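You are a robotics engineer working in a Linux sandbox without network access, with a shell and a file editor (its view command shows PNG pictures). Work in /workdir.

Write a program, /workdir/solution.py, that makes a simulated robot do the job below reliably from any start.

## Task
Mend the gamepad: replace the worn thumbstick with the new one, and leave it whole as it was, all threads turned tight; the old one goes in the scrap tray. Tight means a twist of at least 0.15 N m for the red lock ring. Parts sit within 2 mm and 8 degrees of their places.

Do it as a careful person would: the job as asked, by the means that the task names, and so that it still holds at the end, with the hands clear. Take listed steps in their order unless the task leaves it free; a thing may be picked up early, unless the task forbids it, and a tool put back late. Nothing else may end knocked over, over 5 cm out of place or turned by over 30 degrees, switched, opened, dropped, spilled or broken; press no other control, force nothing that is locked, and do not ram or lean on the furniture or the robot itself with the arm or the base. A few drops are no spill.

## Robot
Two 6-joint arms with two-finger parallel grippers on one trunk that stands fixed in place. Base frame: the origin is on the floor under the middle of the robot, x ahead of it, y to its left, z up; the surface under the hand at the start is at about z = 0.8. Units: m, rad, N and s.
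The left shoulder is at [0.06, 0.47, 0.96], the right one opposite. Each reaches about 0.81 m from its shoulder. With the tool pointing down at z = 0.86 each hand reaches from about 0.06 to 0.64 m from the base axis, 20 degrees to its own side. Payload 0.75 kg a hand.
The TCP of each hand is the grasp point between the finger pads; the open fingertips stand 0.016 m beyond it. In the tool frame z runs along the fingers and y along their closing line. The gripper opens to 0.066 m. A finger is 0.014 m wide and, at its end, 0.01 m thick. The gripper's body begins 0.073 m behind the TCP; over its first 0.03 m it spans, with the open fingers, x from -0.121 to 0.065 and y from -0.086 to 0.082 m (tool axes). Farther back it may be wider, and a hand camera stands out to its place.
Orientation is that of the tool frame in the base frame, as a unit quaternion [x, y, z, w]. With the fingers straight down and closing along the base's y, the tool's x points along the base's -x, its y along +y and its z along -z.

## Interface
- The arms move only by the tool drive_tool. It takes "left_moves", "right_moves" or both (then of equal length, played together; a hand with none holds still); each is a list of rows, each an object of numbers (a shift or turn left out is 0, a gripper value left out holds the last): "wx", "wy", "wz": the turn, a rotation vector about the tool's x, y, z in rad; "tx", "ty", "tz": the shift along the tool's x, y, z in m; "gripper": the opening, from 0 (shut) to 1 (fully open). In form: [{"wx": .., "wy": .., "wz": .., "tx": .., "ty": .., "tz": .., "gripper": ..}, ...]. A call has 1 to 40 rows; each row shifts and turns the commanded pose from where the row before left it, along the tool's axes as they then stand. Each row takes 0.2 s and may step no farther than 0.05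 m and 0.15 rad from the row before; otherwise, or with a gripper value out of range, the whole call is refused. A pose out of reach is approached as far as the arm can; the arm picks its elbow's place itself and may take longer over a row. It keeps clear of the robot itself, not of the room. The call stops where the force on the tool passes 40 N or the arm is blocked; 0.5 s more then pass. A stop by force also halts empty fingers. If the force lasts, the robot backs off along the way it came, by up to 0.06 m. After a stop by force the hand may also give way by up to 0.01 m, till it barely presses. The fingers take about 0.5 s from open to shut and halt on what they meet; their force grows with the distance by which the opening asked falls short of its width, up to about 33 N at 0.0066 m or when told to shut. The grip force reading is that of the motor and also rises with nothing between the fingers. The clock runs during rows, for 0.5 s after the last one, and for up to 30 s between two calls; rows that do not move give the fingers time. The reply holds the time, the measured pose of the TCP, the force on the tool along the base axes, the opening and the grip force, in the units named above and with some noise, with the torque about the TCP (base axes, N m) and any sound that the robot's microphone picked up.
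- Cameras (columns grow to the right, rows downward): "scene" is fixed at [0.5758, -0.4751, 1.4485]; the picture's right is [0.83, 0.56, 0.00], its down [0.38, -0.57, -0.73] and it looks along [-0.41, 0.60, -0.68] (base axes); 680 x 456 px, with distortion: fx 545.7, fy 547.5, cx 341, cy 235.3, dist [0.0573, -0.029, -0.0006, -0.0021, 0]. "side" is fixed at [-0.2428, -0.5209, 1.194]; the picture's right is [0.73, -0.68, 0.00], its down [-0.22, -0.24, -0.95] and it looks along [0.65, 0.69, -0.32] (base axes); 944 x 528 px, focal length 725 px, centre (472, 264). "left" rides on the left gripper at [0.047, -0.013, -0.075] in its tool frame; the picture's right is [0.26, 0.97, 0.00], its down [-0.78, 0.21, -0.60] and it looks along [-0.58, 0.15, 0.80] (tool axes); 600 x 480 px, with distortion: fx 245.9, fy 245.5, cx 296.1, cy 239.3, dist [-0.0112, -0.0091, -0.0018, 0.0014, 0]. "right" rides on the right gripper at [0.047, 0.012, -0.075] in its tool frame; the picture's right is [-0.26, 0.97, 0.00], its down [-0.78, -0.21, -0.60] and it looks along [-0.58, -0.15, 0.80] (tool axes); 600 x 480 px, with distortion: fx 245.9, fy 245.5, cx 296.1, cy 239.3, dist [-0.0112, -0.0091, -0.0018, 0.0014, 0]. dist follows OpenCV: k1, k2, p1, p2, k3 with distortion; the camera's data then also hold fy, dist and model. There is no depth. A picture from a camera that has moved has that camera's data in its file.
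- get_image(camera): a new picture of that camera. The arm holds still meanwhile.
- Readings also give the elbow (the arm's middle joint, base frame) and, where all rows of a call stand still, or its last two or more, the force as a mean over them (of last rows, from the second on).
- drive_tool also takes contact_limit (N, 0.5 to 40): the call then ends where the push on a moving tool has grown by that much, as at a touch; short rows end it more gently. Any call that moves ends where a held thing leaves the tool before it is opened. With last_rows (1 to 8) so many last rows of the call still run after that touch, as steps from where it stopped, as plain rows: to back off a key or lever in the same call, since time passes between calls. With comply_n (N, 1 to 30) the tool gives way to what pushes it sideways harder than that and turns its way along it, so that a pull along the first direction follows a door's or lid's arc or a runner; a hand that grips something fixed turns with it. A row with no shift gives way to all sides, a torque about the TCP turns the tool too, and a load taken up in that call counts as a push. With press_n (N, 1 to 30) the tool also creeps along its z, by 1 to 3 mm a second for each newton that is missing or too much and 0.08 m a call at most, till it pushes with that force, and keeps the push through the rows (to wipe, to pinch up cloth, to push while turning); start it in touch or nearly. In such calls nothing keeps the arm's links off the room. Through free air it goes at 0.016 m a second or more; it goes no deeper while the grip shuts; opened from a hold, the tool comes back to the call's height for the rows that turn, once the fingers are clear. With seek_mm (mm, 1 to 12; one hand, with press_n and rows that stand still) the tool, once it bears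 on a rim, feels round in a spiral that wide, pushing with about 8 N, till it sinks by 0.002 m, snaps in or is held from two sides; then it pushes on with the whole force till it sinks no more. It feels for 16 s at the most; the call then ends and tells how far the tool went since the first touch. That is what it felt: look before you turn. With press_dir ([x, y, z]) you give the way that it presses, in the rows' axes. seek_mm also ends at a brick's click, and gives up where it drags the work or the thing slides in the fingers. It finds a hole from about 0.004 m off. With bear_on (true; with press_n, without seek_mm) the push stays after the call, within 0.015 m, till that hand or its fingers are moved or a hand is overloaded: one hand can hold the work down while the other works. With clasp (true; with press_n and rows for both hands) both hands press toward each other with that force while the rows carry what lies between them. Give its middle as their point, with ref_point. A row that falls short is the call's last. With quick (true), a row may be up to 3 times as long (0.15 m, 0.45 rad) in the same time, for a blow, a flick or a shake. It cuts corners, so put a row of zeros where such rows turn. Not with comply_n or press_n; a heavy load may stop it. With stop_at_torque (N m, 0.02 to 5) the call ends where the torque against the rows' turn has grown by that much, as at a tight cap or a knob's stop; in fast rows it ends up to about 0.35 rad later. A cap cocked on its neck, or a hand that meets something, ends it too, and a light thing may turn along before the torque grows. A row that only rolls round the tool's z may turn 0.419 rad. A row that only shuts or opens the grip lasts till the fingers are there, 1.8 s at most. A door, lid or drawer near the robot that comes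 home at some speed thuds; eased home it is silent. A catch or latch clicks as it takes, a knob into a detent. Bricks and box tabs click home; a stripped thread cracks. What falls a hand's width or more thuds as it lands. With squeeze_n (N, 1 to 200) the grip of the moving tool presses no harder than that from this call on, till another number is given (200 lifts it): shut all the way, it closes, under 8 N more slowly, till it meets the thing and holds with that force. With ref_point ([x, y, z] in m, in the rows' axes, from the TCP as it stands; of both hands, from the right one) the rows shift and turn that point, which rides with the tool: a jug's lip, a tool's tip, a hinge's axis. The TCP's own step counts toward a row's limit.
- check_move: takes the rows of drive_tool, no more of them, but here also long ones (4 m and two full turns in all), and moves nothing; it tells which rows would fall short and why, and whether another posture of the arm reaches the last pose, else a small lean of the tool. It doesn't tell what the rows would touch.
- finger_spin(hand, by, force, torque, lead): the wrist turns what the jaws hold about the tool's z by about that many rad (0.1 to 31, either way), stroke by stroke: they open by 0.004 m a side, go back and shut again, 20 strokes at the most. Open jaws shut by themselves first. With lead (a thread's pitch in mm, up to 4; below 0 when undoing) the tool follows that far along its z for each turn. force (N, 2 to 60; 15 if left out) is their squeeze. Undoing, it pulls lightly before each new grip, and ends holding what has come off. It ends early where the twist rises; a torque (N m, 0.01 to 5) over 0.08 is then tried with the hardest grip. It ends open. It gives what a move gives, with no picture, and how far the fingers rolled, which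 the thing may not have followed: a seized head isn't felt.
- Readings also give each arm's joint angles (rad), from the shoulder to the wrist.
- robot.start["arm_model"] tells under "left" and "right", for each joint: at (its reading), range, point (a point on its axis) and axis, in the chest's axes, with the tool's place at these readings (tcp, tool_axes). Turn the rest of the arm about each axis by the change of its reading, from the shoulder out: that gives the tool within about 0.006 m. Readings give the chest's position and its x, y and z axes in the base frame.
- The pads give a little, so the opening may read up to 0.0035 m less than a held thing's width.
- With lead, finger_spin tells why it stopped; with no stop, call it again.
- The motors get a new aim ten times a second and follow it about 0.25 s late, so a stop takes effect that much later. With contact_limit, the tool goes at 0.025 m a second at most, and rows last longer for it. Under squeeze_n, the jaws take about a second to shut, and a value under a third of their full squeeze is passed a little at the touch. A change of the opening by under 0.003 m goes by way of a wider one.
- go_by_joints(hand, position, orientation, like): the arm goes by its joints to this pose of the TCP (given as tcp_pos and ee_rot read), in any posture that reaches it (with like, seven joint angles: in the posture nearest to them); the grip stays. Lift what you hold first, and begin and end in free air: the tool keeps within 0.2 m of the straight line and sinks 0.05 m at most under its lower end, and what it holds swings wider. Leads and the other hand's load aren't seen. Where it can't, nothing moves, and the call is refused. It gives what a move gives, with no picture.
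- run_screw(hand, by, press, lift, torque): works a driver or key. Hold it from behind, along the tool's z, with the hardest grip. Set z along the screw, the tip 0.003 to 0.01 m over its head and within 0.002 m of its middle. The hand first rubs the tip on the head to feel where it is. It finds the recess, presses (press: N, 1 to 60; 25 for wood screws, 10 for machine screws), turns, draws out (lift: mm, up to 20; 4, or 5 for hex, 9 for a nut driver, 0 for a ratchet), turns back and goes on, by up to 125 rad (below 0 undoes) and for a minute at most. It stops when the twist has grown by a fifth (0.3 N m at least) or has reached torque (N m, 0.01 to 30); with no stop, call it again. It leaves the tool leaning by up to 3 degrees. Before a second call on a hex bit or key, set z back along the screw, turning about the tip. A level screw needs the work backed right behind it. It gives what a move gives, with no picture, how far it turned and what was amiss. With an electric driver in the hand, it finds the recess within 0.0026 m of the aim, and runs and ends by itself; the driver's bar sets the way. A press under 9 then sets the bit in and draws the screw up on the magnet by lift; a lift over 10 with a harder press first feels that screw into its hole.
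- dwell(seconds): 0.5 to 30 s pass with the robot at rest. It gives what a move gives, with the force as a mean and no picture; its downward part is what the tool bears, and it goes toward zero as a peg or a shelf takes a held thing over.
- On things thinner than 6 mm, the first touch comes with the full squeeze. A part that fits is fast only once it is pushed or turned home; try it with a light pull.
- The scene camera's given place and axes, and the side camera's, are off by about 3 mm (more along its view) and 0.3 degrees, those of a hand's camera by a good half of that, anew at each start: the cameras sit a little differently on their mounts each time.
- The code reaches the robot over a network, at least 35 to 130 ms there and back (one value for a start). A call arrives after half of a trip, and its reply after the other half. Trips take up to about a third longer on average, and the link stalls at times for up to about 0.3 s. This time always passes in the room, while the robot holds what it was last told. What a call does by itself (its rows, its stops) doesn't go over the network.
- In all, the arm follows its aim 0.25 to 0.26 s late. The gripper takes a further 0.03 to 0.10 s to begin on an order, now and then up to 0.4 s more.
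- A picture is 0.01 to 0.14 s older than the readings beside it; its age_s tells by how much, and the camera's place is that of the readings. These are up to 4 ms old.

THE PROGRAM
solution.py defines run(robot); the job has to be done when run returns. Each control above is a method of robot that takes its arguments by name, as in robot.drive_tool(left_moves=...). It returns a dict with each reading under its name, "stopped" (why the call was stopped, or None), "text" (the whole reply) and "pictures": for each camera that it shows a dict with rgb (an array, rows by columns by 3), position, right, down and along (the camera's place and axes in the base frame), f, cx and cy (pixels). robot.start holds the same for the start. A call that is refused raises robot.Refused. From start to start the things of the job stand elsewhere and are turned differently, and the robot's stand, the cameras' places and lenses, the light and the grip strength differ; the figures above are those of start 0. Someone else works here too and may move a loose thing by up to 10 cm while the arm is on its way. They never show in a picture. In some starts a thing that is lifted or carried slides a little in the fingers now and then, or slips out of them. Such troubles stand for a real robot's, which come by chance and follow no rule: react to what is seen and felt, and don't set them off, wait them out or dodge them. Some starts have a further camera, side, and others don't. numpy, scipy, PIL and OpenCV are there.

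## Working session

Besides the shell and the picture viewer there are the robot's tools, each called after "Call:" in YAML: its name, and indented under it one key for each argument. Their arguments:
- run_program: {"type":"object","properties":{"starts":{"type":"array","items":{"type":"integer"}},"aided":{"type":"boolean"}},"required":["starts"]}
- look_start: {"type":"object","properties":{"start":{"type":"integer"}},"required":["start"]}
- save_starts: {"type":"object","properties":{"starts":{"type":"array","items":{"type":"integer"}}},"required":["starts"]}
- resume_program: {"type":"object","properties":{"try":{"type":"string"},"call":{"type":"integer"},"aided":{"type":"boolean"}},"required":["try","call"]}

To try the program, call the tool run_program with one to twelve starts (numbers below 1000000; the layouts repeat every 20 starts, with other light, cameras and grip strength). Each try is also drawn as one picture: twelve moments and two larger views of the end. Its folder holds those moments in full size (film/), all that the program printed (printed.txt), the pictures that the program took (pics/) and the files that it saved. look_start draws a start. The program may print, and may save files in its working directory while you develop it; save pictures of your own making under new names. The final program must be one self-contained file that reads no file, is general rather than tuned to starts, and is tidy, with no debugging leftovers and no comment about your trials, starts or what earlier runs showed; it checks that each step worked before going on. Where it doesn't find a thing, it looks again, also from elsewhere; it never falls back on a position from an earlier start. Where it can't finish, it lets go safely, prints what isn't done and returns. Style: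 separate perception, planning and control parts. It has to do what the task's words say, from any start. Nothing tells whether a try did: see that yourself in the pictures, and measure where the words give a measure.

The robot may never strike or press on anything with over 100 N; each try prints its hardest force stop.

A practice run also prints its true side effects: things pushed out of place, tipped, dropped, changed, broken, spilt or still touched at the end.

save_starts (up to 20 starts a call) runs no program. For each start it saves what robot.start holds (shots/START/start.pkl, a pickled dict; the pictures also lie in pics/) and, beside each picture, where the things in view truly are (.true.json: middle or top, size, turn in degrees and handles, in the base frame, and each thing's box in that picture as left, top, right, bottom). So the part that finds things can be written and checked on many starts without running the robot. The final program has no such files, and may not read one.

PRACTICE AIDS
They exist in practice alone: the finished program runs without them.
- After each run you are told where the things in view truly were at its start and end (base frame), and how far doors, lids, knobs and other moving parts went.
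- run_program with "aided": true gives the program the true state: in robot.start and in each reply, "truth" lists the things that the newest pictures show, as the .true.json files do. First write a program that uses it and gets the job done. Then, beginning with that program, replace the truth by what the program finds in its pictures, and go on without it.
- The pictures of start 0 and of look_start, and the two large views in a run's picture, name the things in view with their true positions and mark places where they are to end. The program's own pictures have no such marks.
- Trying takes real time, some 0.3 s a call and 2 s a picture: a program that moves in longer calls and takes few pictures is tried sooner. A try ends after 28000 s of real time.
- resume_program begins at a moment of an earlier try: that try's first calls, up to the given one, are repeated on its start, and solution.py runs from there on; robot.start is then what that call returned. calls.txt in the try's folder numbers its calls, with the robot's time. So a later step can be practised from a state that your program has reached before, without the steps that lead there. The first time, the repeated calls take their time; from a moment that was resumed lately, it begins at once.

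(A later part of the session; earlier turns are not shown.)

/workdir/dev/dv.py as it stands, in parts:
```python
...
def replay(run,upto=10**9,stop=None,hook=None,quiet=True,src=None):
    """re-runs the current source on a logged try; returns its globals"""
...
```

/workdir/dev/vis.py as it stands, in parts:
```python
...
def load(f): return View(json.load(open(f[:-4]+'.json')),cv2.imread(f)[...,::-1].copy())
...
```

```bash
cd /workdir/dev; cat > v7.py <<'E'
from dv import *
import pickle
L=pickle.load(open('../runs/026_start14/log.pkl','rb'))
for n,(nm,kw,r) in enumerate(L):
    if r.get('stopped'): print(n,r['stopped'])
    if 'stops so far' in r: print(n,r['stops so far'],r['text'][:300]); break
rec=[]
def hook(kind,*a):
    if kind in('move','view'):
        arm=a[0] if kind=='move' else a[1]
        if arm.side=='left': rec.append((kind,arm.rig.robot.n,arm.rig.robot.last['t'],arm.command.copy(),arm.q.copy(),arm.goal.copy(),arm.way.copy(),arm.bias.copy(),arm.play.copy(),a[1] if kind=='move' else None))
g=replay('026_start14',hook=hook,upto=100)
np.set_printoptions(precision=1,suppress=True,linewidth=220,formatter={'float':lambda x:'%5.1f'%x})
pq=None;pc=None
for k,n,t,c,q,goal,way,bias,play,f in rec:
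    if n>=19 and pq is not None: print(n,k[0],'%.1f'%t,'dc',np.clip((c-pc)*1e3,-99,99),'dq',np.clip((q-pq)*1e3,-99,99),'lag',(c-q)*1e3,'' if f is None else f)
    pq=q;pc=c
print(bias*1e3,play*1e3)
E
python v7.py
```

```text
113 stopped in row 2 (left hand): the force on the tool passed its limit at 40 N (the readings are from after the stop); the commanded pose is now the measured one
113 1, the hardest at 40 N t: 228.9
left_tcp_pos: [0.3625, 0.2209, 0.8558]
left_ee_rot: [0.74, -0.67, -0.016, 0.057]
left_ft_force: [-1.3, 0.6, 0.1]
left_mean force: [2.11, -1.89, 1.11]
left_torque: [0.1, -0.03, -0.04]
left_opening: 0.0436
left_finger_force: 32.7
left_joint angles: [0.634, 0.328, 0.0, 1.848, 0.129, 1.012, 2.2
19 m 68.7 dc [  0.0   0.0   0.0   0.0   0.0   0.0] dq [ -1.9   4.9  -7.0  -1.1   0.5  -1.8] lag [ -0.4  -8.8   3.7   2.3   3.9  -1.2] 0
20 m 70.3 dc [-99.0 -97.1  99.0  99.0 -99.0 -99.0] dq [-99.0 -84.5  99.0  99.0 -99.0 -99.0] lag [ -3.3 -21.4  13.0   8.8  -7.4 -10.8] 
21 v 70.3 dc [  0.0   0.0   0.0   0.0   0.0   0.0] dq [  2.6   0.1   1.0   1.3  -3.0   2.0] lag [ -5.9 -21.5  11.9   7.4  -4.4 -12.8] 
22 m 72.0 dc [ -1.7  45.1   0.9  13.5  -7.2 -14.1] dq [ -4.7  24.2   4.2  16.9  -2.0 -25.4] lag [ -2.9  -0.6   8.7   4.1  -9.6  -1.5] 
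23 m 72.8 dc [  1.1   1.0  -8.2  -3.6  -3.8   8.6] dq [ -0.2   0.6   0.3  -0.5 -11.0   5.1] lag [ -1.6  -0.2   0.2   1.0  -2.5   1.9] 
24 v 72.8 dc [  0.0   0.0   0.0   0.0   0.0   0.0] dq [  2.6   1.4  -0.6   0.5  -1.2   1.7] lag [ -4.2  -1.6   0.7   0.4  -1.2   0.2] 
25 m 74.8 dc [  0.0   0.0   0.0   0.0   0.0   0.0] dq [ -2.7  -0.7  -0.9  -0.6   1.7  -1.8] lag [ -1.5  -0.9   1.6   1.0  -3.0   1.9] 0
26 m 75.8 dc [ -0.5  14.1  34.1   2.2 -51.3  -6.2] dq [  0.8   8.7  23.7  -0.9 -45.0   1.2] lag [ -2.8   4.5  12.0   4.1  -9.3  -5.5] 
27 m 76.6 dc [ -1.2   3.5   2.9   2.5  -3.7  -2.6] dq [ -0.7   2.4   4.5   0.5  -8.6  -1.5] lag [ -3.3   5.7  10.4   6.1  -4.5  -6.6] 
28 m 77.9 dc [ -0.0  23.8  12.0   1.2 -31.8  -1.6] dq [ -0.1  21.0  19.1  -0.4 -38.3  -5.5] lag [ -3.2   8.5   3.2   7.7   2.0  -2.6] 
29 m 78.7 dc [  0.2   2.6 -14.6   1.4   8.1   7.3] dq [ -0.5   2.9  -3.6   1.8   5.1   1.4] lag [ -2.5   8.2  -7.8   7.3   5.0   3.3] 
30 m 79.5 dc [  1.3   0.4  -2.8   0.1   1.7   1.6] dq [ -0.4   2.5  -4.5  -0.2   1.9   1.3] lag [ -0.8   6.1  -6.1   7.6   4.7   3.6] 
31 m 81.1 dc [  0.0   0.0   0.0   0.0   0.0   0.0] dq [ -0.2   5.3  -9.2   3.5  10.0   1.1] lag [ -0.5   0.8   3.1   4.1  -5.3   2.5] 0
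32 m 84.3 dc [ -1.7 -34.0 -19.6   5.6  32.7   1.3] dq [  0.4 -14.6 -10.3   3.6  24.8  10.2] lag [ -2.6 -18.6  -6.3   6.2   2.6  -6.5] 2
33 v 84.3 dc [  0.0   0.0   0.0   0.0   0.0   0.0] dq [  1.0   0.8   0.9   1.2  -3.7  -1.0] lag [ -3.7 -19.4  -7.2   5.0   6.3  -5.5] 
34 m 86.2 dc [ -0.3   1.3  15.8   2.5  -6.6   2.0] dq [ -1.9  -3.8   3.4   3.3   3.1  -2.3] lag [ -2.0 -14.4   5.3   4.2  -3.4  -1.2] 
35 m 87.0 dc [  0.2  12.8   0.8  -4.9  -3.9   1.7] dq [  0.0  -0.5   1.1   0.3  -2.6   2.6] lag [ -1.9  -1.1   4.9  -1.0  -4.7  -2.1] 
36 m 88.9 dc [ -0.1 -45.6 -34.1  -3.4  61.2  -1.9] dq [ -0.4 -29.1 -24.1  -8.3  56.9  -5.7] lag [ -1.6 -17.6  -5.1   3.9  -0.3   1.7] 
37 m 89.7 dc [ -0.2   1.0  -0.2  -1.0   0.4  -1.4] dq [  0.8  -1.2   0.6  -1.8  -1.5   1.6] lag [ -2.6 -15.4  -5.9   4.7   1.6  -1.2] 
38 v 89.7 dc [  0.0   0.0   0.0   0.0   0.0   0.0] dq [  0.6   1.6  -0.9   2.2  -0.8   0.2] lag [ -3.2 -16.9  -5.0   2.5   2.3  -1.4] 
39 m 92.5 dc [-99.0  99.0 -99.0 -12.8  99.0 -99.0] dq [-99.0  99.0 -99.0  -9.8  99.0 -99.0] lag [ -4.3   7.7  -7.9  -0.5   1.3  -5.8] 
40 v 92.5 dc [  0.0   0.0   0.0   0.0   0.0   0.0] dq [  1.5  -0.6   2.7   1.4  -3.0   1.0] lag [ -5.8   8.3 -10.6  -2.0   4.3  -6.9] 
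41 m 94.2 dc [ -0.6  55.0  57.5  -5.2 -99.0  -1.9] dq [ -4.1  56.9  40.0  -5.4 -99.0  -9.7] lag [ -2.3   6.4   6.9  -1.7  -3.3   1.0] 
42 v 94.2 dc [  0.0   0.0   0.0   0.0   0.0   0.0] dq [  1.3   2.2  -0.1   1.7  -1.4  -0.3] lag [ -3.6   4.2   7.0  -3.4  -1.8   1.3] 
43 m 95.8 dc [  0.7  20.9   3.2  -2.7 -10.4   5.9] dq [ -1.5  15.2  -0.1  -2.7  -6.3   6.9] lag [ -1.5   9.9  10.3  -3.4  -6.0   0.3] -2
44 m 97.0 dc [  0.0   0.0   0.0   0.0   0.0   0.0] dq [  0.1   1.9   4.4  -1.2  -2.2  -1.0] lag [ -1.6   8.0   5.9  -2.2  -3.8   1.3] 0
45 m 98.6 dc [ -1.2 -63.8 -31.5   1.1  64.7   2.7] dq [ -1.0 -27.2 -28.2  -1.4  65.4   9.3] lag [ -1.8 -28.6   2.6   0.3  -4.5  -5.3] 
46 v 98.6 dc [  0.0   0.0   0.0   0.0   0.0   0.0] dq [  1.5  -3.6   0.2   1.8  -1.7   0.3] lag [ -3.3 -25.0   2.4  -1.5  -2.8  -5.5] 
47 m 101.8 dc [  1.2 -33.4 -28.0   1.4  59.6   3.4] dq [ -1.7 -30.6 -24.5  -0.3  57.3   0.0] lag [ -0.4 -27.8  -1.0   0.2  -0.5  -2.1] 
48 m 103.0 dc [  0.0   0.0   0.0   0.0   0.0   0.0] dq [  0.0  -0.3  -3.1   0.0   3.2   0.2] lag [ -0.5 -27.6   2.1   0.1  -3.7  -2.4] 0
49 m 111.7 dc [ 99.0 -99.0  99.0   3.4 -99.0 -99.0] dq [ 99.0 -99.0  99.0   2.4 -99.0 -99.0] lag [ 37.3 -40.1 108.6   1.1 -40.7 -882.4] 
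50 m 114.6 dc [  0.0   0.0   0.0   0.0   0.0   0.0] dq [ 35.1 -47.1  99.0   1.3 -39.0 -99.0] lag [  2.2   7.0   4.0  -0.1  -1.7   3.1] 
51 v 114.6 dc [  0.0   0.0   0.0   0.0   0.0   0.0] dq [  1.1   5.2  -2.9  -0.7  -1.2   2.5] lag [  1.1   1.8   6.9   0.5  -0.4   0.6] 
52 m 116.5 dc [  1.6  38.1  12.7  -3.3 -46.2   8.4] dq [ -1.1  29.9  10.2   0.9 -37.3   4.9] lag [  3.8  10.0   9.4  -3.7  -9.3   4.0] 
53 m 117.3 dc [  1.3   4.2   2.6  -1.9  -4.6   1.0] dq [  0.1   4.0   6.8  -4.9  -9.3   4.2] lag [  5.0  10.3   5.2  -0.7  -4.6   0.8] 
54 v 117.3 dc [  0.0   0.0   0.0   0.0   0.0   0.0] dq [  1.8   2.1  -2.1  -1.8  -1.2   3.5] lag [  3.2   8.2   7.3   1.1  -3.4  -2.7] 
55 m 119.0 dc [  1.5   4.6  -8.1   4.9   0.1  -4.3] dq [  2.2   4.8   2.7   2.6   2.0  -4.5] lag [  2.4   8.0  -3.5   3.4  -5.2  -2.5] 
56 m 119.7 dc [ -4.6 -24.9  -6.7   1.2  -2.1  -1.4] dq [ -0.3  -1.0  -5.6   1.5  -0.5   1.0] lag [ -1.9 -15.9  -4.7   3.1  -6.8  -4.9] 
57 m 121.1 dc [ -1.3  46.2  23.5   0.2 -35.9  -2.2] dq [ -0.7  20.2  16.3   1.8 -44.8  -2.0] lag [ -2.6  10.1   2.5   1.4   2.0  -5.1] 
58 m 121.9 dc [ -0.8   1.5 -10.6  -3.9   8.7  -0.7] dq [ -0.2   0.7   0.5   0.0  -1.1  -0.3] lag [ -3.2  10.9  -8.7  -2.5  11.8  -5.6] 
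59 m 122.6 dc [ -0.7   1.0  -2.0  -1.7   6.5  -0.5] dq [  0.0   1.9  -3.9  -1.7  11.9  -4.9] lag [ -3.9  10.0  -6.7  -2.5   6.4  -1.2] 
60 m 124.3 dc [  0.0   0.0   0.0   0.0   0.0   0.0] dq [ -3.1   1.1  -1.8  -1.9   2.3  -3.8] lag [ -0.9   9.0  -4.9  -0.6   4.0   2.6] 0
61 m 131.3 dc [ -2.8 -31.5  -5.3   4.4   2.8  99.0] dq [  1.1  -1.6  -6.2   4.0  11.3  99.0] lag [ -4.8 -20.9  -4.0  -0.2  -4.4   5.7] 3.0
62 m 132.4 dc [  0.0   0.0   0.0   0.0   0.0   0.0] dq [ -0.1  -3.3  -3.0  -3.9  -0.4   8.1] lag [ -4.7 -17.6  -1.0   3.7  -4.0  -2.4] 0
63 m 133.4 dc [  0.9 -26.5 -21.4  -2.9  52.2   2.8] dq [ -0.1 -32.8  -8.4  -2.0  40.8   9.0] lag [ -3.7 -11.4 -14.1   2.8   7.4  -8.7] 
64 m 134.4 dc [  0.0   0.0   0.0   0.0   0.0   0.0] dq [ -0.6  -1.1  -2.2   0.2   1.5  -0.5] lag [ -3.0 -10.2 -11.9   2.7   5.9  -8.1] 0
65 m 141.4 dc [ -0.6  -3.2   0.0  -0.3   1.4 -99.0] dq [ -3.8  -0.6 -13.5   1.5   8.0 -99.0] lag [  0.2 -12.8   1.6   0.9  -0.7  -4.0] 
66 m 142.1 dc [  7.9  38.0  26.3   2.5 -24.2  -1.9] dq [  4.8  18.9  15.3   1.5 -17.1  -2.0] lag [  3.3   6.2  12.6   1.9  -7.8  -4.0] 
67 v 142.1 dc [  0.0   0.0   0.0   0.0   0.0   0.0] dq [  2.8   3.4  -2.6  -1.0  -1.9   1.7] lag [  0.6   2.8  15.2   2.9  -5.9  -5.7] 
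68 m 143.9 dc [ -2.7 -25.0   2.1   0.4  -8.5   0.6] dq [ -1.8  -3.1   5.7   1.4  -7.2  -3.4] lag [ -0.3 -19.2  11.6   1.9  -7.2  -1.7] 
69 m 145.3 dc [ -0.0  47.5  13.3   0.2 -36.6   2.5] dq [ -3.0  20.6  14.4   0.2 -33.3  -9.2] lag [  2.7   7.7  10.5   1.9 -10.6  10.1] 
70 m 146.0 dc [  4.8   0.0  -5.2   0.0  -2.8   7.7] dq [  0.2  -1.7   2.7   0.1  -3.8   0.1] lag [  7.3   9.5   2.7   1.9  -9.6  17.7] 
71 m 146.8 dc [  2.1   1.3  -8.2   0.0   0.0   7.7] dq [  1.1  -0.0   0.1  -0.3  -0.3   9.2] lag [  8.3  10.8  -5.6   2.2  -9.3  16.1] 
72 m 148.5 dc [  0.0   0.0   0.0   0.0   0.0   0.0] dq [  0.3   2.0  -3.2  -0.1   0.8   8.7] lag [  8.0   8.8  -2.4   2.3 -10.1   7.4] 0
73 m 155.7 dc [ -3.0 -30.3  -5.5   2.7   1.8  99.0] dq [  1.1  -2.2  -1.3   1.3   4.1  99.0] lag [  3.9 -19.3  -6.6   3.7 -12.4  12.5] 3.0
74 m 156.8 dc [  0.0   0.0   0.0   0.0   0.0   0.0] dq [  1.0  -1.1  -8.3   1.5  -2.8   7.6] lag [  2.8 -18.2   1.8   2.2  -9.6   5.0] 0
75 m 157.8 dc [  1.8 -24.9 -21.8  -0.5  46.7  10.7] dq [  3.3 -21.4 -23.6  -2.2  44.2  15.9] lag [  1.3 -21.7   3.6   4.0  -7.2  -0.3] 
76 m 158.8 dc [  0.0   0.0   0.0   0.0   0.0   0.0] dq [  0.0  -0.4  -0.9  -0.1   1.2   0.1] lag [  1.2 -21.3   4.5   4.0  -8.4  -0.4] 0
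77 m 165.8 dc [  1.3   0.9  -3.6  -0.7   2.0 -99.0] dq [  3.3  -6.9   0.3   1.2  -5.4 -99.0] lag [ -0.8 -13.5   0.6   2.1  -1.0  -6.7] 
78 m 166.5 dc [ -7.6  30.5  29.3  -4.1  -3.8 -10.3] dq [ -3.3  10.2  18.7  -0.2   1.2 -16.3] lag [ -5.1   6.8  11.1  -1.8  -6.1  -0.7] 
79 m 167.4 dc [ -3.2 -29.8  -0.2  -1.7  -4.8   5.5] dq [ -5.0  -6.2   7.6  -1.6 -13.7  -0.6] lag [ -3.2 -16.8   3.4  -1.9   2.8   5.5] 
80 v 167.4 dc [  0.0   0.0   0.0   0.0   0.0   0.0] dq [  1.3   2.2  -2.4  -1.3  -1.8   1.3] lag [ -4.5 -19.1   5.8  -0.6   4.6   4.2] 
81 m 169.1 dc [ -0.2  30.0 -15.6   3.8   9.9   2.7] dq [ -1.3   8.1 -11.9  -0.8  18.4   4.5] lag [ -3.4   2.7   2.1   4.0  -3.9   2.3] 
82 m 170.2 dc [  0.4  18.5  24.7   2.5 -42.7  -5.4] dq [  0.5  18.4  16.1   0.2 -38.9   0.5] lag [ -3.6   2.9  10.7   6.3  -7.7  -3.5] 
83 m 171.9 dc [  0.0   0.0   0.0   0.0   0.0   0.0] dq [ -2.4   0.3   1.2   1.9   0.2  -1.6] lag [ -1.2   2.6   9.5   4.4  -7.9  -1.9] 0
84 m 178.9 dc [ -2.6 -27.9 -11.3   4.2   4.7  99.0] dq [ -0.5  -5.1  -1.6   8.6   3.3  99.0] lag [ -3.2 -20.2  -0.2   0.1  -6.4   1.8] 3.0
85 m 180.0 dc [  0.0   0.0   0.0   0.0   0.0   0.0] dq [  0.8  -0.2  -0.7  -4.0  -3.7   0.2] lag [ -4.0 -20.0   0.5   4.1  -2.8   1.6] 0
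86 m 181.0 dc [  0.1 -27.0 -14.4   0.9  40.8   0.3] dq [ -2.5 -28.5  -4.9   0.8  31.9  -0.8] lag [ -1.3 -18.5  -8.9   4.2   6.2   2.7] 
87 m 182.0 dc [  0.0   0.0   0.0   0.0   0.0   0.0] dq [ -0.0  -0.7  -0.6  -0.1   1.3   0.1] lag [ -1.3 -17.8  -8.4   4.3   4.9   2.6] 0
88 m 189.0 dc [ -0.6  -1.3   3.0   0.2  -1.9 -99.0] dq [ -1.3  -4.4 -10.7   2.1   4.5 -99.0] lag [ -0.6 -14.6   5.4   2.4  -1.4  -4.9] 
89 m 189.7 dc [ 10.3  31.7   9.4 -10.7   2.0  -6.0] dq [ 11.0  11.5  12.6  -8.9  -1.6  -1.6] lag [ -1.4   5.6   2.2   0.6   2.2  -9.3] 
90 m 190.5 dc [ -7.9 -10.4 -13.1   5.2   1.8  -3.6] dq [ -3.2   1.4  -5.2   4.6   2.8  -9.3] lag [ -6.1  -6.2  -5.7   1.2   1.2  -3.7] 
91 m 191.3 dc [ -1.8 -13.6  -2.3  -5.1  -1.1   8.7] dq [ -1.0  -1.0  -1.0  -1.8  -5.0   3.8] lag [ -6.8 -18.8  -7.0  -2.1   5.2   1.2] 
92 v 191.3 dc [  0.0   0.0   0.0   0.0   0.0   0.0] dq [  2.6   2.4  -3.0  -1.4  -1.1   2.1] lag [ -9.5 -21.3  -4.0  -0.8   6.3  -0.9] 
93 m 193.0 dc [ -0.0   1.4   4.3   0.1   1.3  -4.6] dq [ -4.8  -2.9   2.9  -0.1   0.2  -1.7] lag [ -4.6 -16.9  -2.6  -0.7   7.4  -3.8] 
94 m 194.5 dc [  5.8  45.6  15.4   1.4 -39.2  -0.3] dq [ -0.7  21.0  11.9  -3.5 -34.3  -0.7] lag [  1.9   7.7   0.8   4.2   2.5  -3.4] 
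95 m 195.3 dc [  2.1   2.4  -3.9   4.4   6.3   2.3] dq [  0.7   4.7   0.3   3.4   9.3  -3.1] lag [  3.4   5.4  -3.4   5.2  -0.6   2.0] 
96 m 196.1 dc [  1.5 -18.1  -5.1   0.5  -9.0   5.3] dq [  1.7   1.5  -6.2   6.8  -4.0   2.0] lag [  3.2 -14.2  -2.3  -1.1  -5.6   5.3] 
97 m 197.7 dc [  0.0   0.0   0.0   0.0   0.0   0.0] dq [ -4.7   1.1  -3.6  -6.9   8.0   3.6] lag [  7.9 -15.3   1.3   5.8 -13.6   1.7] 0
98 m 204.9 dc [-10.7  -7.8  -9.3  -2.1  14.5  99.0] dq [  1.6  -4.4  -7.0   5.1   7.0  99.0] lag [ -4.4 -18.7  -1.0  -1.4  -6.1   5.3] 3.0
99 m 206.1 dc [  0.0   0.0   0.0   0.0   0.0   0.0] dq [ -0.6  -1.1  -0.2  -1.4  -2.9   5.8] lag [ -3.8 -17.5  -0.7   0.0  -3.2  -0.4] 0
100 m 207.1 dc [  0.9 -26.6 -19.8   0.4  45.2   5.5] dq [ -0.6 -22.4 -22.1  -0.4  46.5   2.7] lag [ -2.4 -21.7   1.5   0.8  -4.5   2.4] 
[  0.1  -7.2  -0.9  -0.6  -1.9   1.9] [  3.0  11.4   3.9   1.3   2.8   2.9]
```

```bash
cd /workdir; ls; wc -l src/*.py; cat src/a_geometry.py src/b_shapes.py
```

```text
dev
pics
runs
shots
solution.py
src
start0
   97 src/a_geometry.py
  187 src/b_shapes.py
  293 src/c_perception.py
  221 src/d_planning.py
  246 src/e_control.py
  474 src/f_job.py
 1518 total
"""Replaces the worn thumbstick of a gamepad.

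The file has five parts: geometry, the shapes of the things, perception, planning and
control, followed by the job itself. Lengths are in mm and angles in rad. The world frame
lies on the table under the middle of the gamepad's cover, with y toward the thumbstick.
"""
from collections import namedtuple
from itertools import product

import cv2
import numpy as np
from numpy.linalg import inv, norm
from scipy import ndimage
from scipy.optimize import least_squares
from scipy.spatial import ConvexHull, cKDTree
from scipy.spatial.transform import Rotation


class Trouble(Exception):
    """A step did not go as planned; the text says what was seen or felt."""


# ======================================================================================
# Geometry
# ======================================================================================

X, Y, Z = 0, 1, 2
UP = np.array([0.0, 0.0, 1.0])
DEG = np.pi / 180


def frame(position=(0, 0, 0), rotation=np.eye(3)):
    """A pose as a 4 x 4 matrix; stacks of positions or rotations give stacks of poses."""
    position, rotation = np.asarray(position, float), np.asarray(rotation, float)
    pose = np.zeros(np.broadcast_shapes(position.shape[:-1], rotation.shape[:-2]) + (4, 4))
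    pose[..., :3, :3], pose[..., :3, 3], pose[..., 3, 3] = rotation, position, 1
    return pose


def turn(axis, angle):
    """A turn about one coordinate axis."""
    pose = frame(np.zeros(np.shape(angle) + (3,)))
    i, j = (axis + 1) % 3, (axis + 2) % 3
    pose[..., i, i] = pose[..., j, j] = np.cos(angle)
    pose[..., j, i], pose[..., i, j] = np.sin(angle), -np.sin(angle)
    return pose


def twist(step):
    """The pose given by a shift and a rotation vector."""
    return frame(step[:3], Rotation.from_rotvec(step[3:6]).as_matrix())


def untwist(pose):
    return np.r_[pose[:3, 3], Rotation.from_matrix(pose[:3, :3]).as_rotvec()]


def from_axes(position_m, axes):
    """A pose from a position in metres and three rounded axes."""
    return frame(1e3 * np.array(position_m), Rotation.from_matrix(np.transpose(axes)).as_matrix())


def place(pose, points):
    """Points of a pose's own frame, given in the frame that the pose stands in."""
    points = np.asarray(points, float)
    origin = pose[..., :3, 3] if points.ndim == 1 or pose.ndim == 2 else pose[..., None, :3, 3]
    return points @ np.swapaxes(pose[..., :3, :3], -1, -2) + origin


def raised(pose, height):
    return frame(height * UP) @ pose


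def backed(pose, distance):
    """A tool pose drawn back along its fingers."""
    return pose @ frame(-distance * UP)


def heading(pose):
    return np.arctan2(pose[..., 1, 0], pose[..., 0, 0])


def slant(pose):
    """The angle between a pose's z and straight up."""
    return np.arccos(np.clip(pose[..., 2, 2], -1, 1))


def wrapped(angle, period=2 * np.pi):
    return (angle + period / 2) % period - period / 2


def lattice(*axes):
    return np.stack(np.meshgrid(*axes, indexing="ij"), -1)


def circle(count):
    return np.arange(count) * 2 * np.pi / count
# ======================================================================================
# Shapes of the things
# ======================================================================================

WOOD, WHITE, DARK, BLACK = (175, 150, 115), (205, 205, 200), (52, 52, 55), (30, 28, 28)
RED, ORANGE, PINK = (190, 35, 30), (215, 90, 45), (220, 145, 150)
GREEN, BLUE, GREY, METAL = (25, 110, 60), (30, 90, 175), (135, 130, 120), (165, 155, 135)
UNKNOWN = (np.nan,) * 3

PAD_TOP = 31.1            # the shell, on which the cover sits
WELL = (0.0, 26.0)        # the axis of the thumbstick's well
WELL_RIM = 35.85
STICK_SEAT, RING_SEAT = 16.0, 31.4
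STICK_HEIGHT, RING_HEIGHT, COVER_HEIGHT = 40.0, 8.2, 10.9
RING_RADIUS, COVER_RADIUS, CAP_RADIUS = 22.3, 25.84, 9.42
THREAD_PITCH = 1.5
SHEET = 2.0               # the top plates of the ring and the cover
BLOCK_HEIGHT, TRAY_HEIGHT, TRAY_FLOOR = 12.0, 22.0, 4.0


def tone(rgb):
    """Brightness and two colour differences that change little with the shading."""
    rgb = np.asarray(rgb, np.float32)
    mean = rgb.mean(-1)
    gain = 170 / (mean + 40)
    return np.stack([1.7 * mean, gain * (rgb[..., 0] - rgb[..., 1]), gain * (rgb[..., 1] - rgb[..., 2])], -1)


def loft(centres, profile, count=32):
    """Circles of (radius, height) about (x, y) centres; a third number widens a centre's circles."""
    angles = circle(count) + np.pi / count
    rays = np.c_[np.cos(angles), np.sin(angles)] / np.cos(np.pi / count) ** (2 / 3)
    return np.vstack([np.c_[centre[:2] + rays * (radius + sum(centre[2:])), np.full(count, height)]
                      for radius, height in profile for centre in centres])


def box(xs, ys, zs):
    return lattice(xs, ys, zs).reshape(-1, 3).astype(float)


class Solid:
    """A convex piece of a thing. Its weight is how far its outline is trusted in a picture."""

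    def __init__(self, points, colour, weight=1.0, holes=()):
        self.points, self.rgb, self.colour, self.weight, self.holes = points, colour, tone(colour), weight, holes
        self.faces = np.unique(ConvexHull(points).equations.round(5), axis=0)
        self.sheet = points[:, 2].max() - np.array([0, SHEET])
        self.loops = [(points, 1)] + [(loft([(x, y)], [(radius, z)], 48), -1)
                                      for x, y, radius in holes for z in self.sheet]

    def shifted(self, offset):
        holes = [(x + offset[0], y + offset[1], radius) for x, y, radius in self.holes]
        return Solid(self.points + offset, self.rgb, self.weight, holes)

    def depth(self, eye, rays):
        """How far along each ray the solid is met; infinite for a miss."""
        gap, speed = -(self.faces[:, :3] @ eye + self.faces[:, 3]), rays @ self.faces[:, :3].T
        with np.errstate(divide="ignore", invalid="ignore"):
            enter = np.where(speed < 0, gap / speed, 0).max(1)
            met = enter < np.where(speed > 0, gap / speed, np.inf).min(1)
            for x, y, radius in self.holes:
                off = [norm(eye[:2] + rays[:, :2] * (z - eye[2]) / rays[:, 2:] - (x, y), axis=1) for z in self.sheet]
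                met &= np.maximum(*off) > radius
        return np.where(met, enter, np.inf)


def shell_solids():
    """The gamepad's white body with its keys and its trackball."""
    def half(centres, radius):
        edge = [(radius - 5.71 * (1 - np.cos(a)), PAD_TOP - 5.71 * (1 - np.sin(a))) for a in np.linspace(0, np.pi / 2, 5)]
        return [Solid(loft(centres, [(radius, 18.82)] + edge, 36), WHITE, 0.5),
                Solid(loft(centres, [(radius - 4, 5), (radius - 0.2, 10), (radius - 0.2, 18.82)], 24), DARK, 0)]

    solids = half(list(product((1.46, 22.36), (-48.05, 48.05))), 32.44)
    for side in (1, -1):
        solids += half([(-29.84, 62.9 * side), (0, 53.66 * side, 7.7)], 19.81)
        solids.append(Solid(box((38.73, 43.15), (8.74 * side, 17.2 * side), (PAD_TOP, 31.76)), DARK))
    for a, b in ((11.22, 3.53), (3.53, 11.22)):
        solids.append(Solid(box((30.95 - a, 30.95 + a), (56.93 - b, 56.93 + b), (PAD_TOP, 33.15)), DARK))
    for angle, colour in zip(-circle(4), ((95, 45, 140), (190, 115, 70), (115, 125, 135), (190, 175, 130))):
        centre = (30.94 + 9.97 * np.cos(angle), -56.86 + 9.97 * np.sin(angle))
        solids.append(Solid(loft([centre], [(4.59, PAD_TOP), (4.59, 33.15), (4.0, 33.75)], 16), colour))
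    ball = [(13.94 * np.cos(a), 33 + 13.94 * np.sin(a)) for a in np.linspace(0.1, 1.5, 8)]
    return solids + [Solid(loft([(0, -26)], ball, 24), WHITE, 0.3)]


def inner_solids():
    """What the cover hides: the threaded wall of the well, its floor and the trackball's retainer."""
    return [Solid(loft([WELL], [(18.0, PAD_TOP), (18.0, WELL_RIM)], 40), (70, 68, 70), 2),
            Solid(loft([WELL], [(15.6, WELL_RIM), (15.6, WELL_RIM + 0.02)], 40), (15, 80, 45)),
            Solid(loft([(0, -26)], [(22.9, PAD_TOP), (22.9, 32.7)], 40), DARK)]


def fixture_solids():
    """The plate and the pegs between which the gamepad lies loose."""
    pegs = [(-25.9, 89.1), (-25.9, -89.1), (22, 87.1), (22, -87.1), (-37.4, 0), (61.3, 16), (61.3, -16)]
    return [Solid(box((-59.75, 67.8), (-95.7, 95.7), (0, 4)), (70, 75, 85))] + \
        [Solid(loft([peg], [(5.9, 5), (5.9, 18)], 16), BLACK, 0.3) for peg in pegs]


def cover_solids():
    body = loft([(0, 25.91), (0, -25.91)], [(COVER_RADIUS, 0), (COVER_RADIUS, COVER_HEIGHT)], 48)
    return [Solid(body, DARK, holes=[(0, 26, 12.8), (0, -26, 12.8)])]


def ring_solids():
    return [Solid(loft([(0, 0)], [(RING_RADIUS, 0), (RING_RADIUS, RING_HEIGHT)], 48), RED, holes=[(0, 0, 10.5)])]


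def stick_solids(cap_colour):
    """From the foot up: plug (long along y), board, body, dome, stem and cap."""
    return [Solid(box((-1.89, 1.89), (-5.64, 5.64), (0, 7.5)), BLACK),
            Solid(box((-10.35, 10.35), (-10.35, 10.35), (7.5, 9.6)), GREEN),
            Solid(box((-10, 10), (-10, 10), (9.6, 21.4)), METAL, 0.5),
            Solid(loft([(0, 0)], [(9.76, 21.4), (9.76, 23.5), (3.6, 28.6)], 24), BLACK, 0.7),
            Solid(loft([(0, 0)], [(3.8, 28.6), (3.8, 33.3)], 12), BLACK, 0.5),
            Solid(loft([(0, 0)], [(CAP_RADIUS, 33.3), (CAP_RADIUS, 39.4), (8.7, STICK_HEIGHT)]), cap_colour)]


def tray_solids():
    return [Solid(loft(list(product((-28, 28), (-30.5, 30.5))), [(9, 0), (9, TRAY_HEIGHT)], 16), ORANGE)]


def block_solids():
    return [Solid(box((-25, 25), (-25, 25), (0, BLOCK_HEIGHT)), PINK)]


def card_solids():
    """The repair card: a board that leans back over its foot, and the props behind it."""
    board = np.vstack([box((-49, -47), (-90, 90), (0,)), box((8, 10), (-90, 90), (101,))])
    props = np.vstack([box((-45, 49), (-65, 65), (0,)), box((0,), (-65, 65), (80,))])
    return [Solid(board, WHITE), Solid(box((-49, 49), (-90, 90), (0, 1.5)), WHITE), Solid(props, WHITE, 0)]


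def finger_solids(side):
    """One finger in the tool frame with its pad at y = 0: the blade, and the root behind it."""
    blade = np.array([[8.44, 0.09, 16.21], [-1.29, -0.06, 15.81], [8.44, 1.75, 16.21], [-1.29, 1.6, 15.81],
                      [-23.02, 5.87, -45], [18.5, 1.7, -28], [17.27, 21.1, -28], [-13, 22, -28], [-23.02, 22, -45]])
    root = np.vstack([loft([(24, -45)], [(9, 0), (9, 23)], 12)[:, [0, 2, 1]], box((-27, 26), (-1, 25), (-75, -52)),
                      [[19.5, -0.5, -25], [18.3, 24, -25], [-17, -0.5, -28]]])
    return [Solid(blade * (1, side, 1), (25, 20, 15)), Solid(root * (1, side, 1), UNKNOWN, 0)]


# A thing is spotted by a patch of a colour and a radius about its point mark, which may lie at any of
# the levels. Stances are the ways in which it may be turned; span is how far off a spot may be.
Cue = namedtuple("Cue", "mark colour radius levels stances span")


class Thing:
    """A thing's shape, how to look for it, where it was last seen and where it sits in the gamepad."""

    def __init__(self, name, solids, cue, seat=None):
        self.name, self.solids, self.cue = name, solids, cue
        self.points = np.vstack([solid.points for solid in solids])
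        self.middle = (self.points.min(0) + self.points.max(0)) / 2
        self.seat = None if seat is None else frame(seat)
        self.pose, self.lost = np.eye(4), True

    @property
    def body(self):
        return self.solids, self.pose

    def seated_solids(self):
        return [solid.shifted(self.seat[:3, 3]) for solid in self.solids]


def make_stick(name, cap_colour, mark, colour):
    tipped = [turn(Z, way) @ turn(Y, tilt * DEG) for tilt in (25, 50, 70, 90) for way in circle(18)]
    cue = Cue(mark * UP, colour, 10, np.arange(9.0, 64, 6), [*turn(Z, circle(24)[:6]), *tipped], (8, 8, 8))
    return Thing(name, stick_solids(cap_colour), cue, (*WELL, STICK_SEAT))


def make_parts():
    """The cover, the lock ring, the worn stick and the new one."""
    cover = Cue(COVER_HEIGHT * UP, DARK, 26, [11, 15, 42], turn(Z, circle(24)[:12]), (32, 32, 0))
    ring = Cue(RING_HEIGHT * UP, RED, 22, [8, 12, 20, 40], [np.eye(4)], (12, 12, 4))
    return (Thing("cover", cover_solids(), cover, PAD_TOP * UP), Thing("lock ring", ring_solids(), ring, (*WELL, RING_SEAT)),
            make_stick("worn thumbstick", GREY, 24, BLACK), make_stick("new thumbstick", BLUE, 37, BLUE))


def make_furniture(cover):
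    """The closed gamepad on its plate, the scrap tray, the spare part's block and the repair card."""
    whole = shell_solids() + cover.seated_solids() + fixture_solids()[:1]
    return (Thing("gamepad", whole, Cue(0 * UP, WHITE, 60, [0], turn(Z, circle(18)), (200, 330, 0))),
            Thing("scrap tray", tray_solids(), Cue(12 * UP, ORANGE, 38, [12], turn(Z, circle(24)[:12]), (16, 16, 0))),
            Thing("block", block_solids(), Cue(12 * UP, PINK, 25, [12], turn(Z, circle(24)[:6]), (16, 16, 0))),
            Thing("repair card", card_solids(), Cue(np.array([-15, 0, 50]), WHITE, 50, [50], turn(Z, circle(24)), (56, 56, 0))))
```

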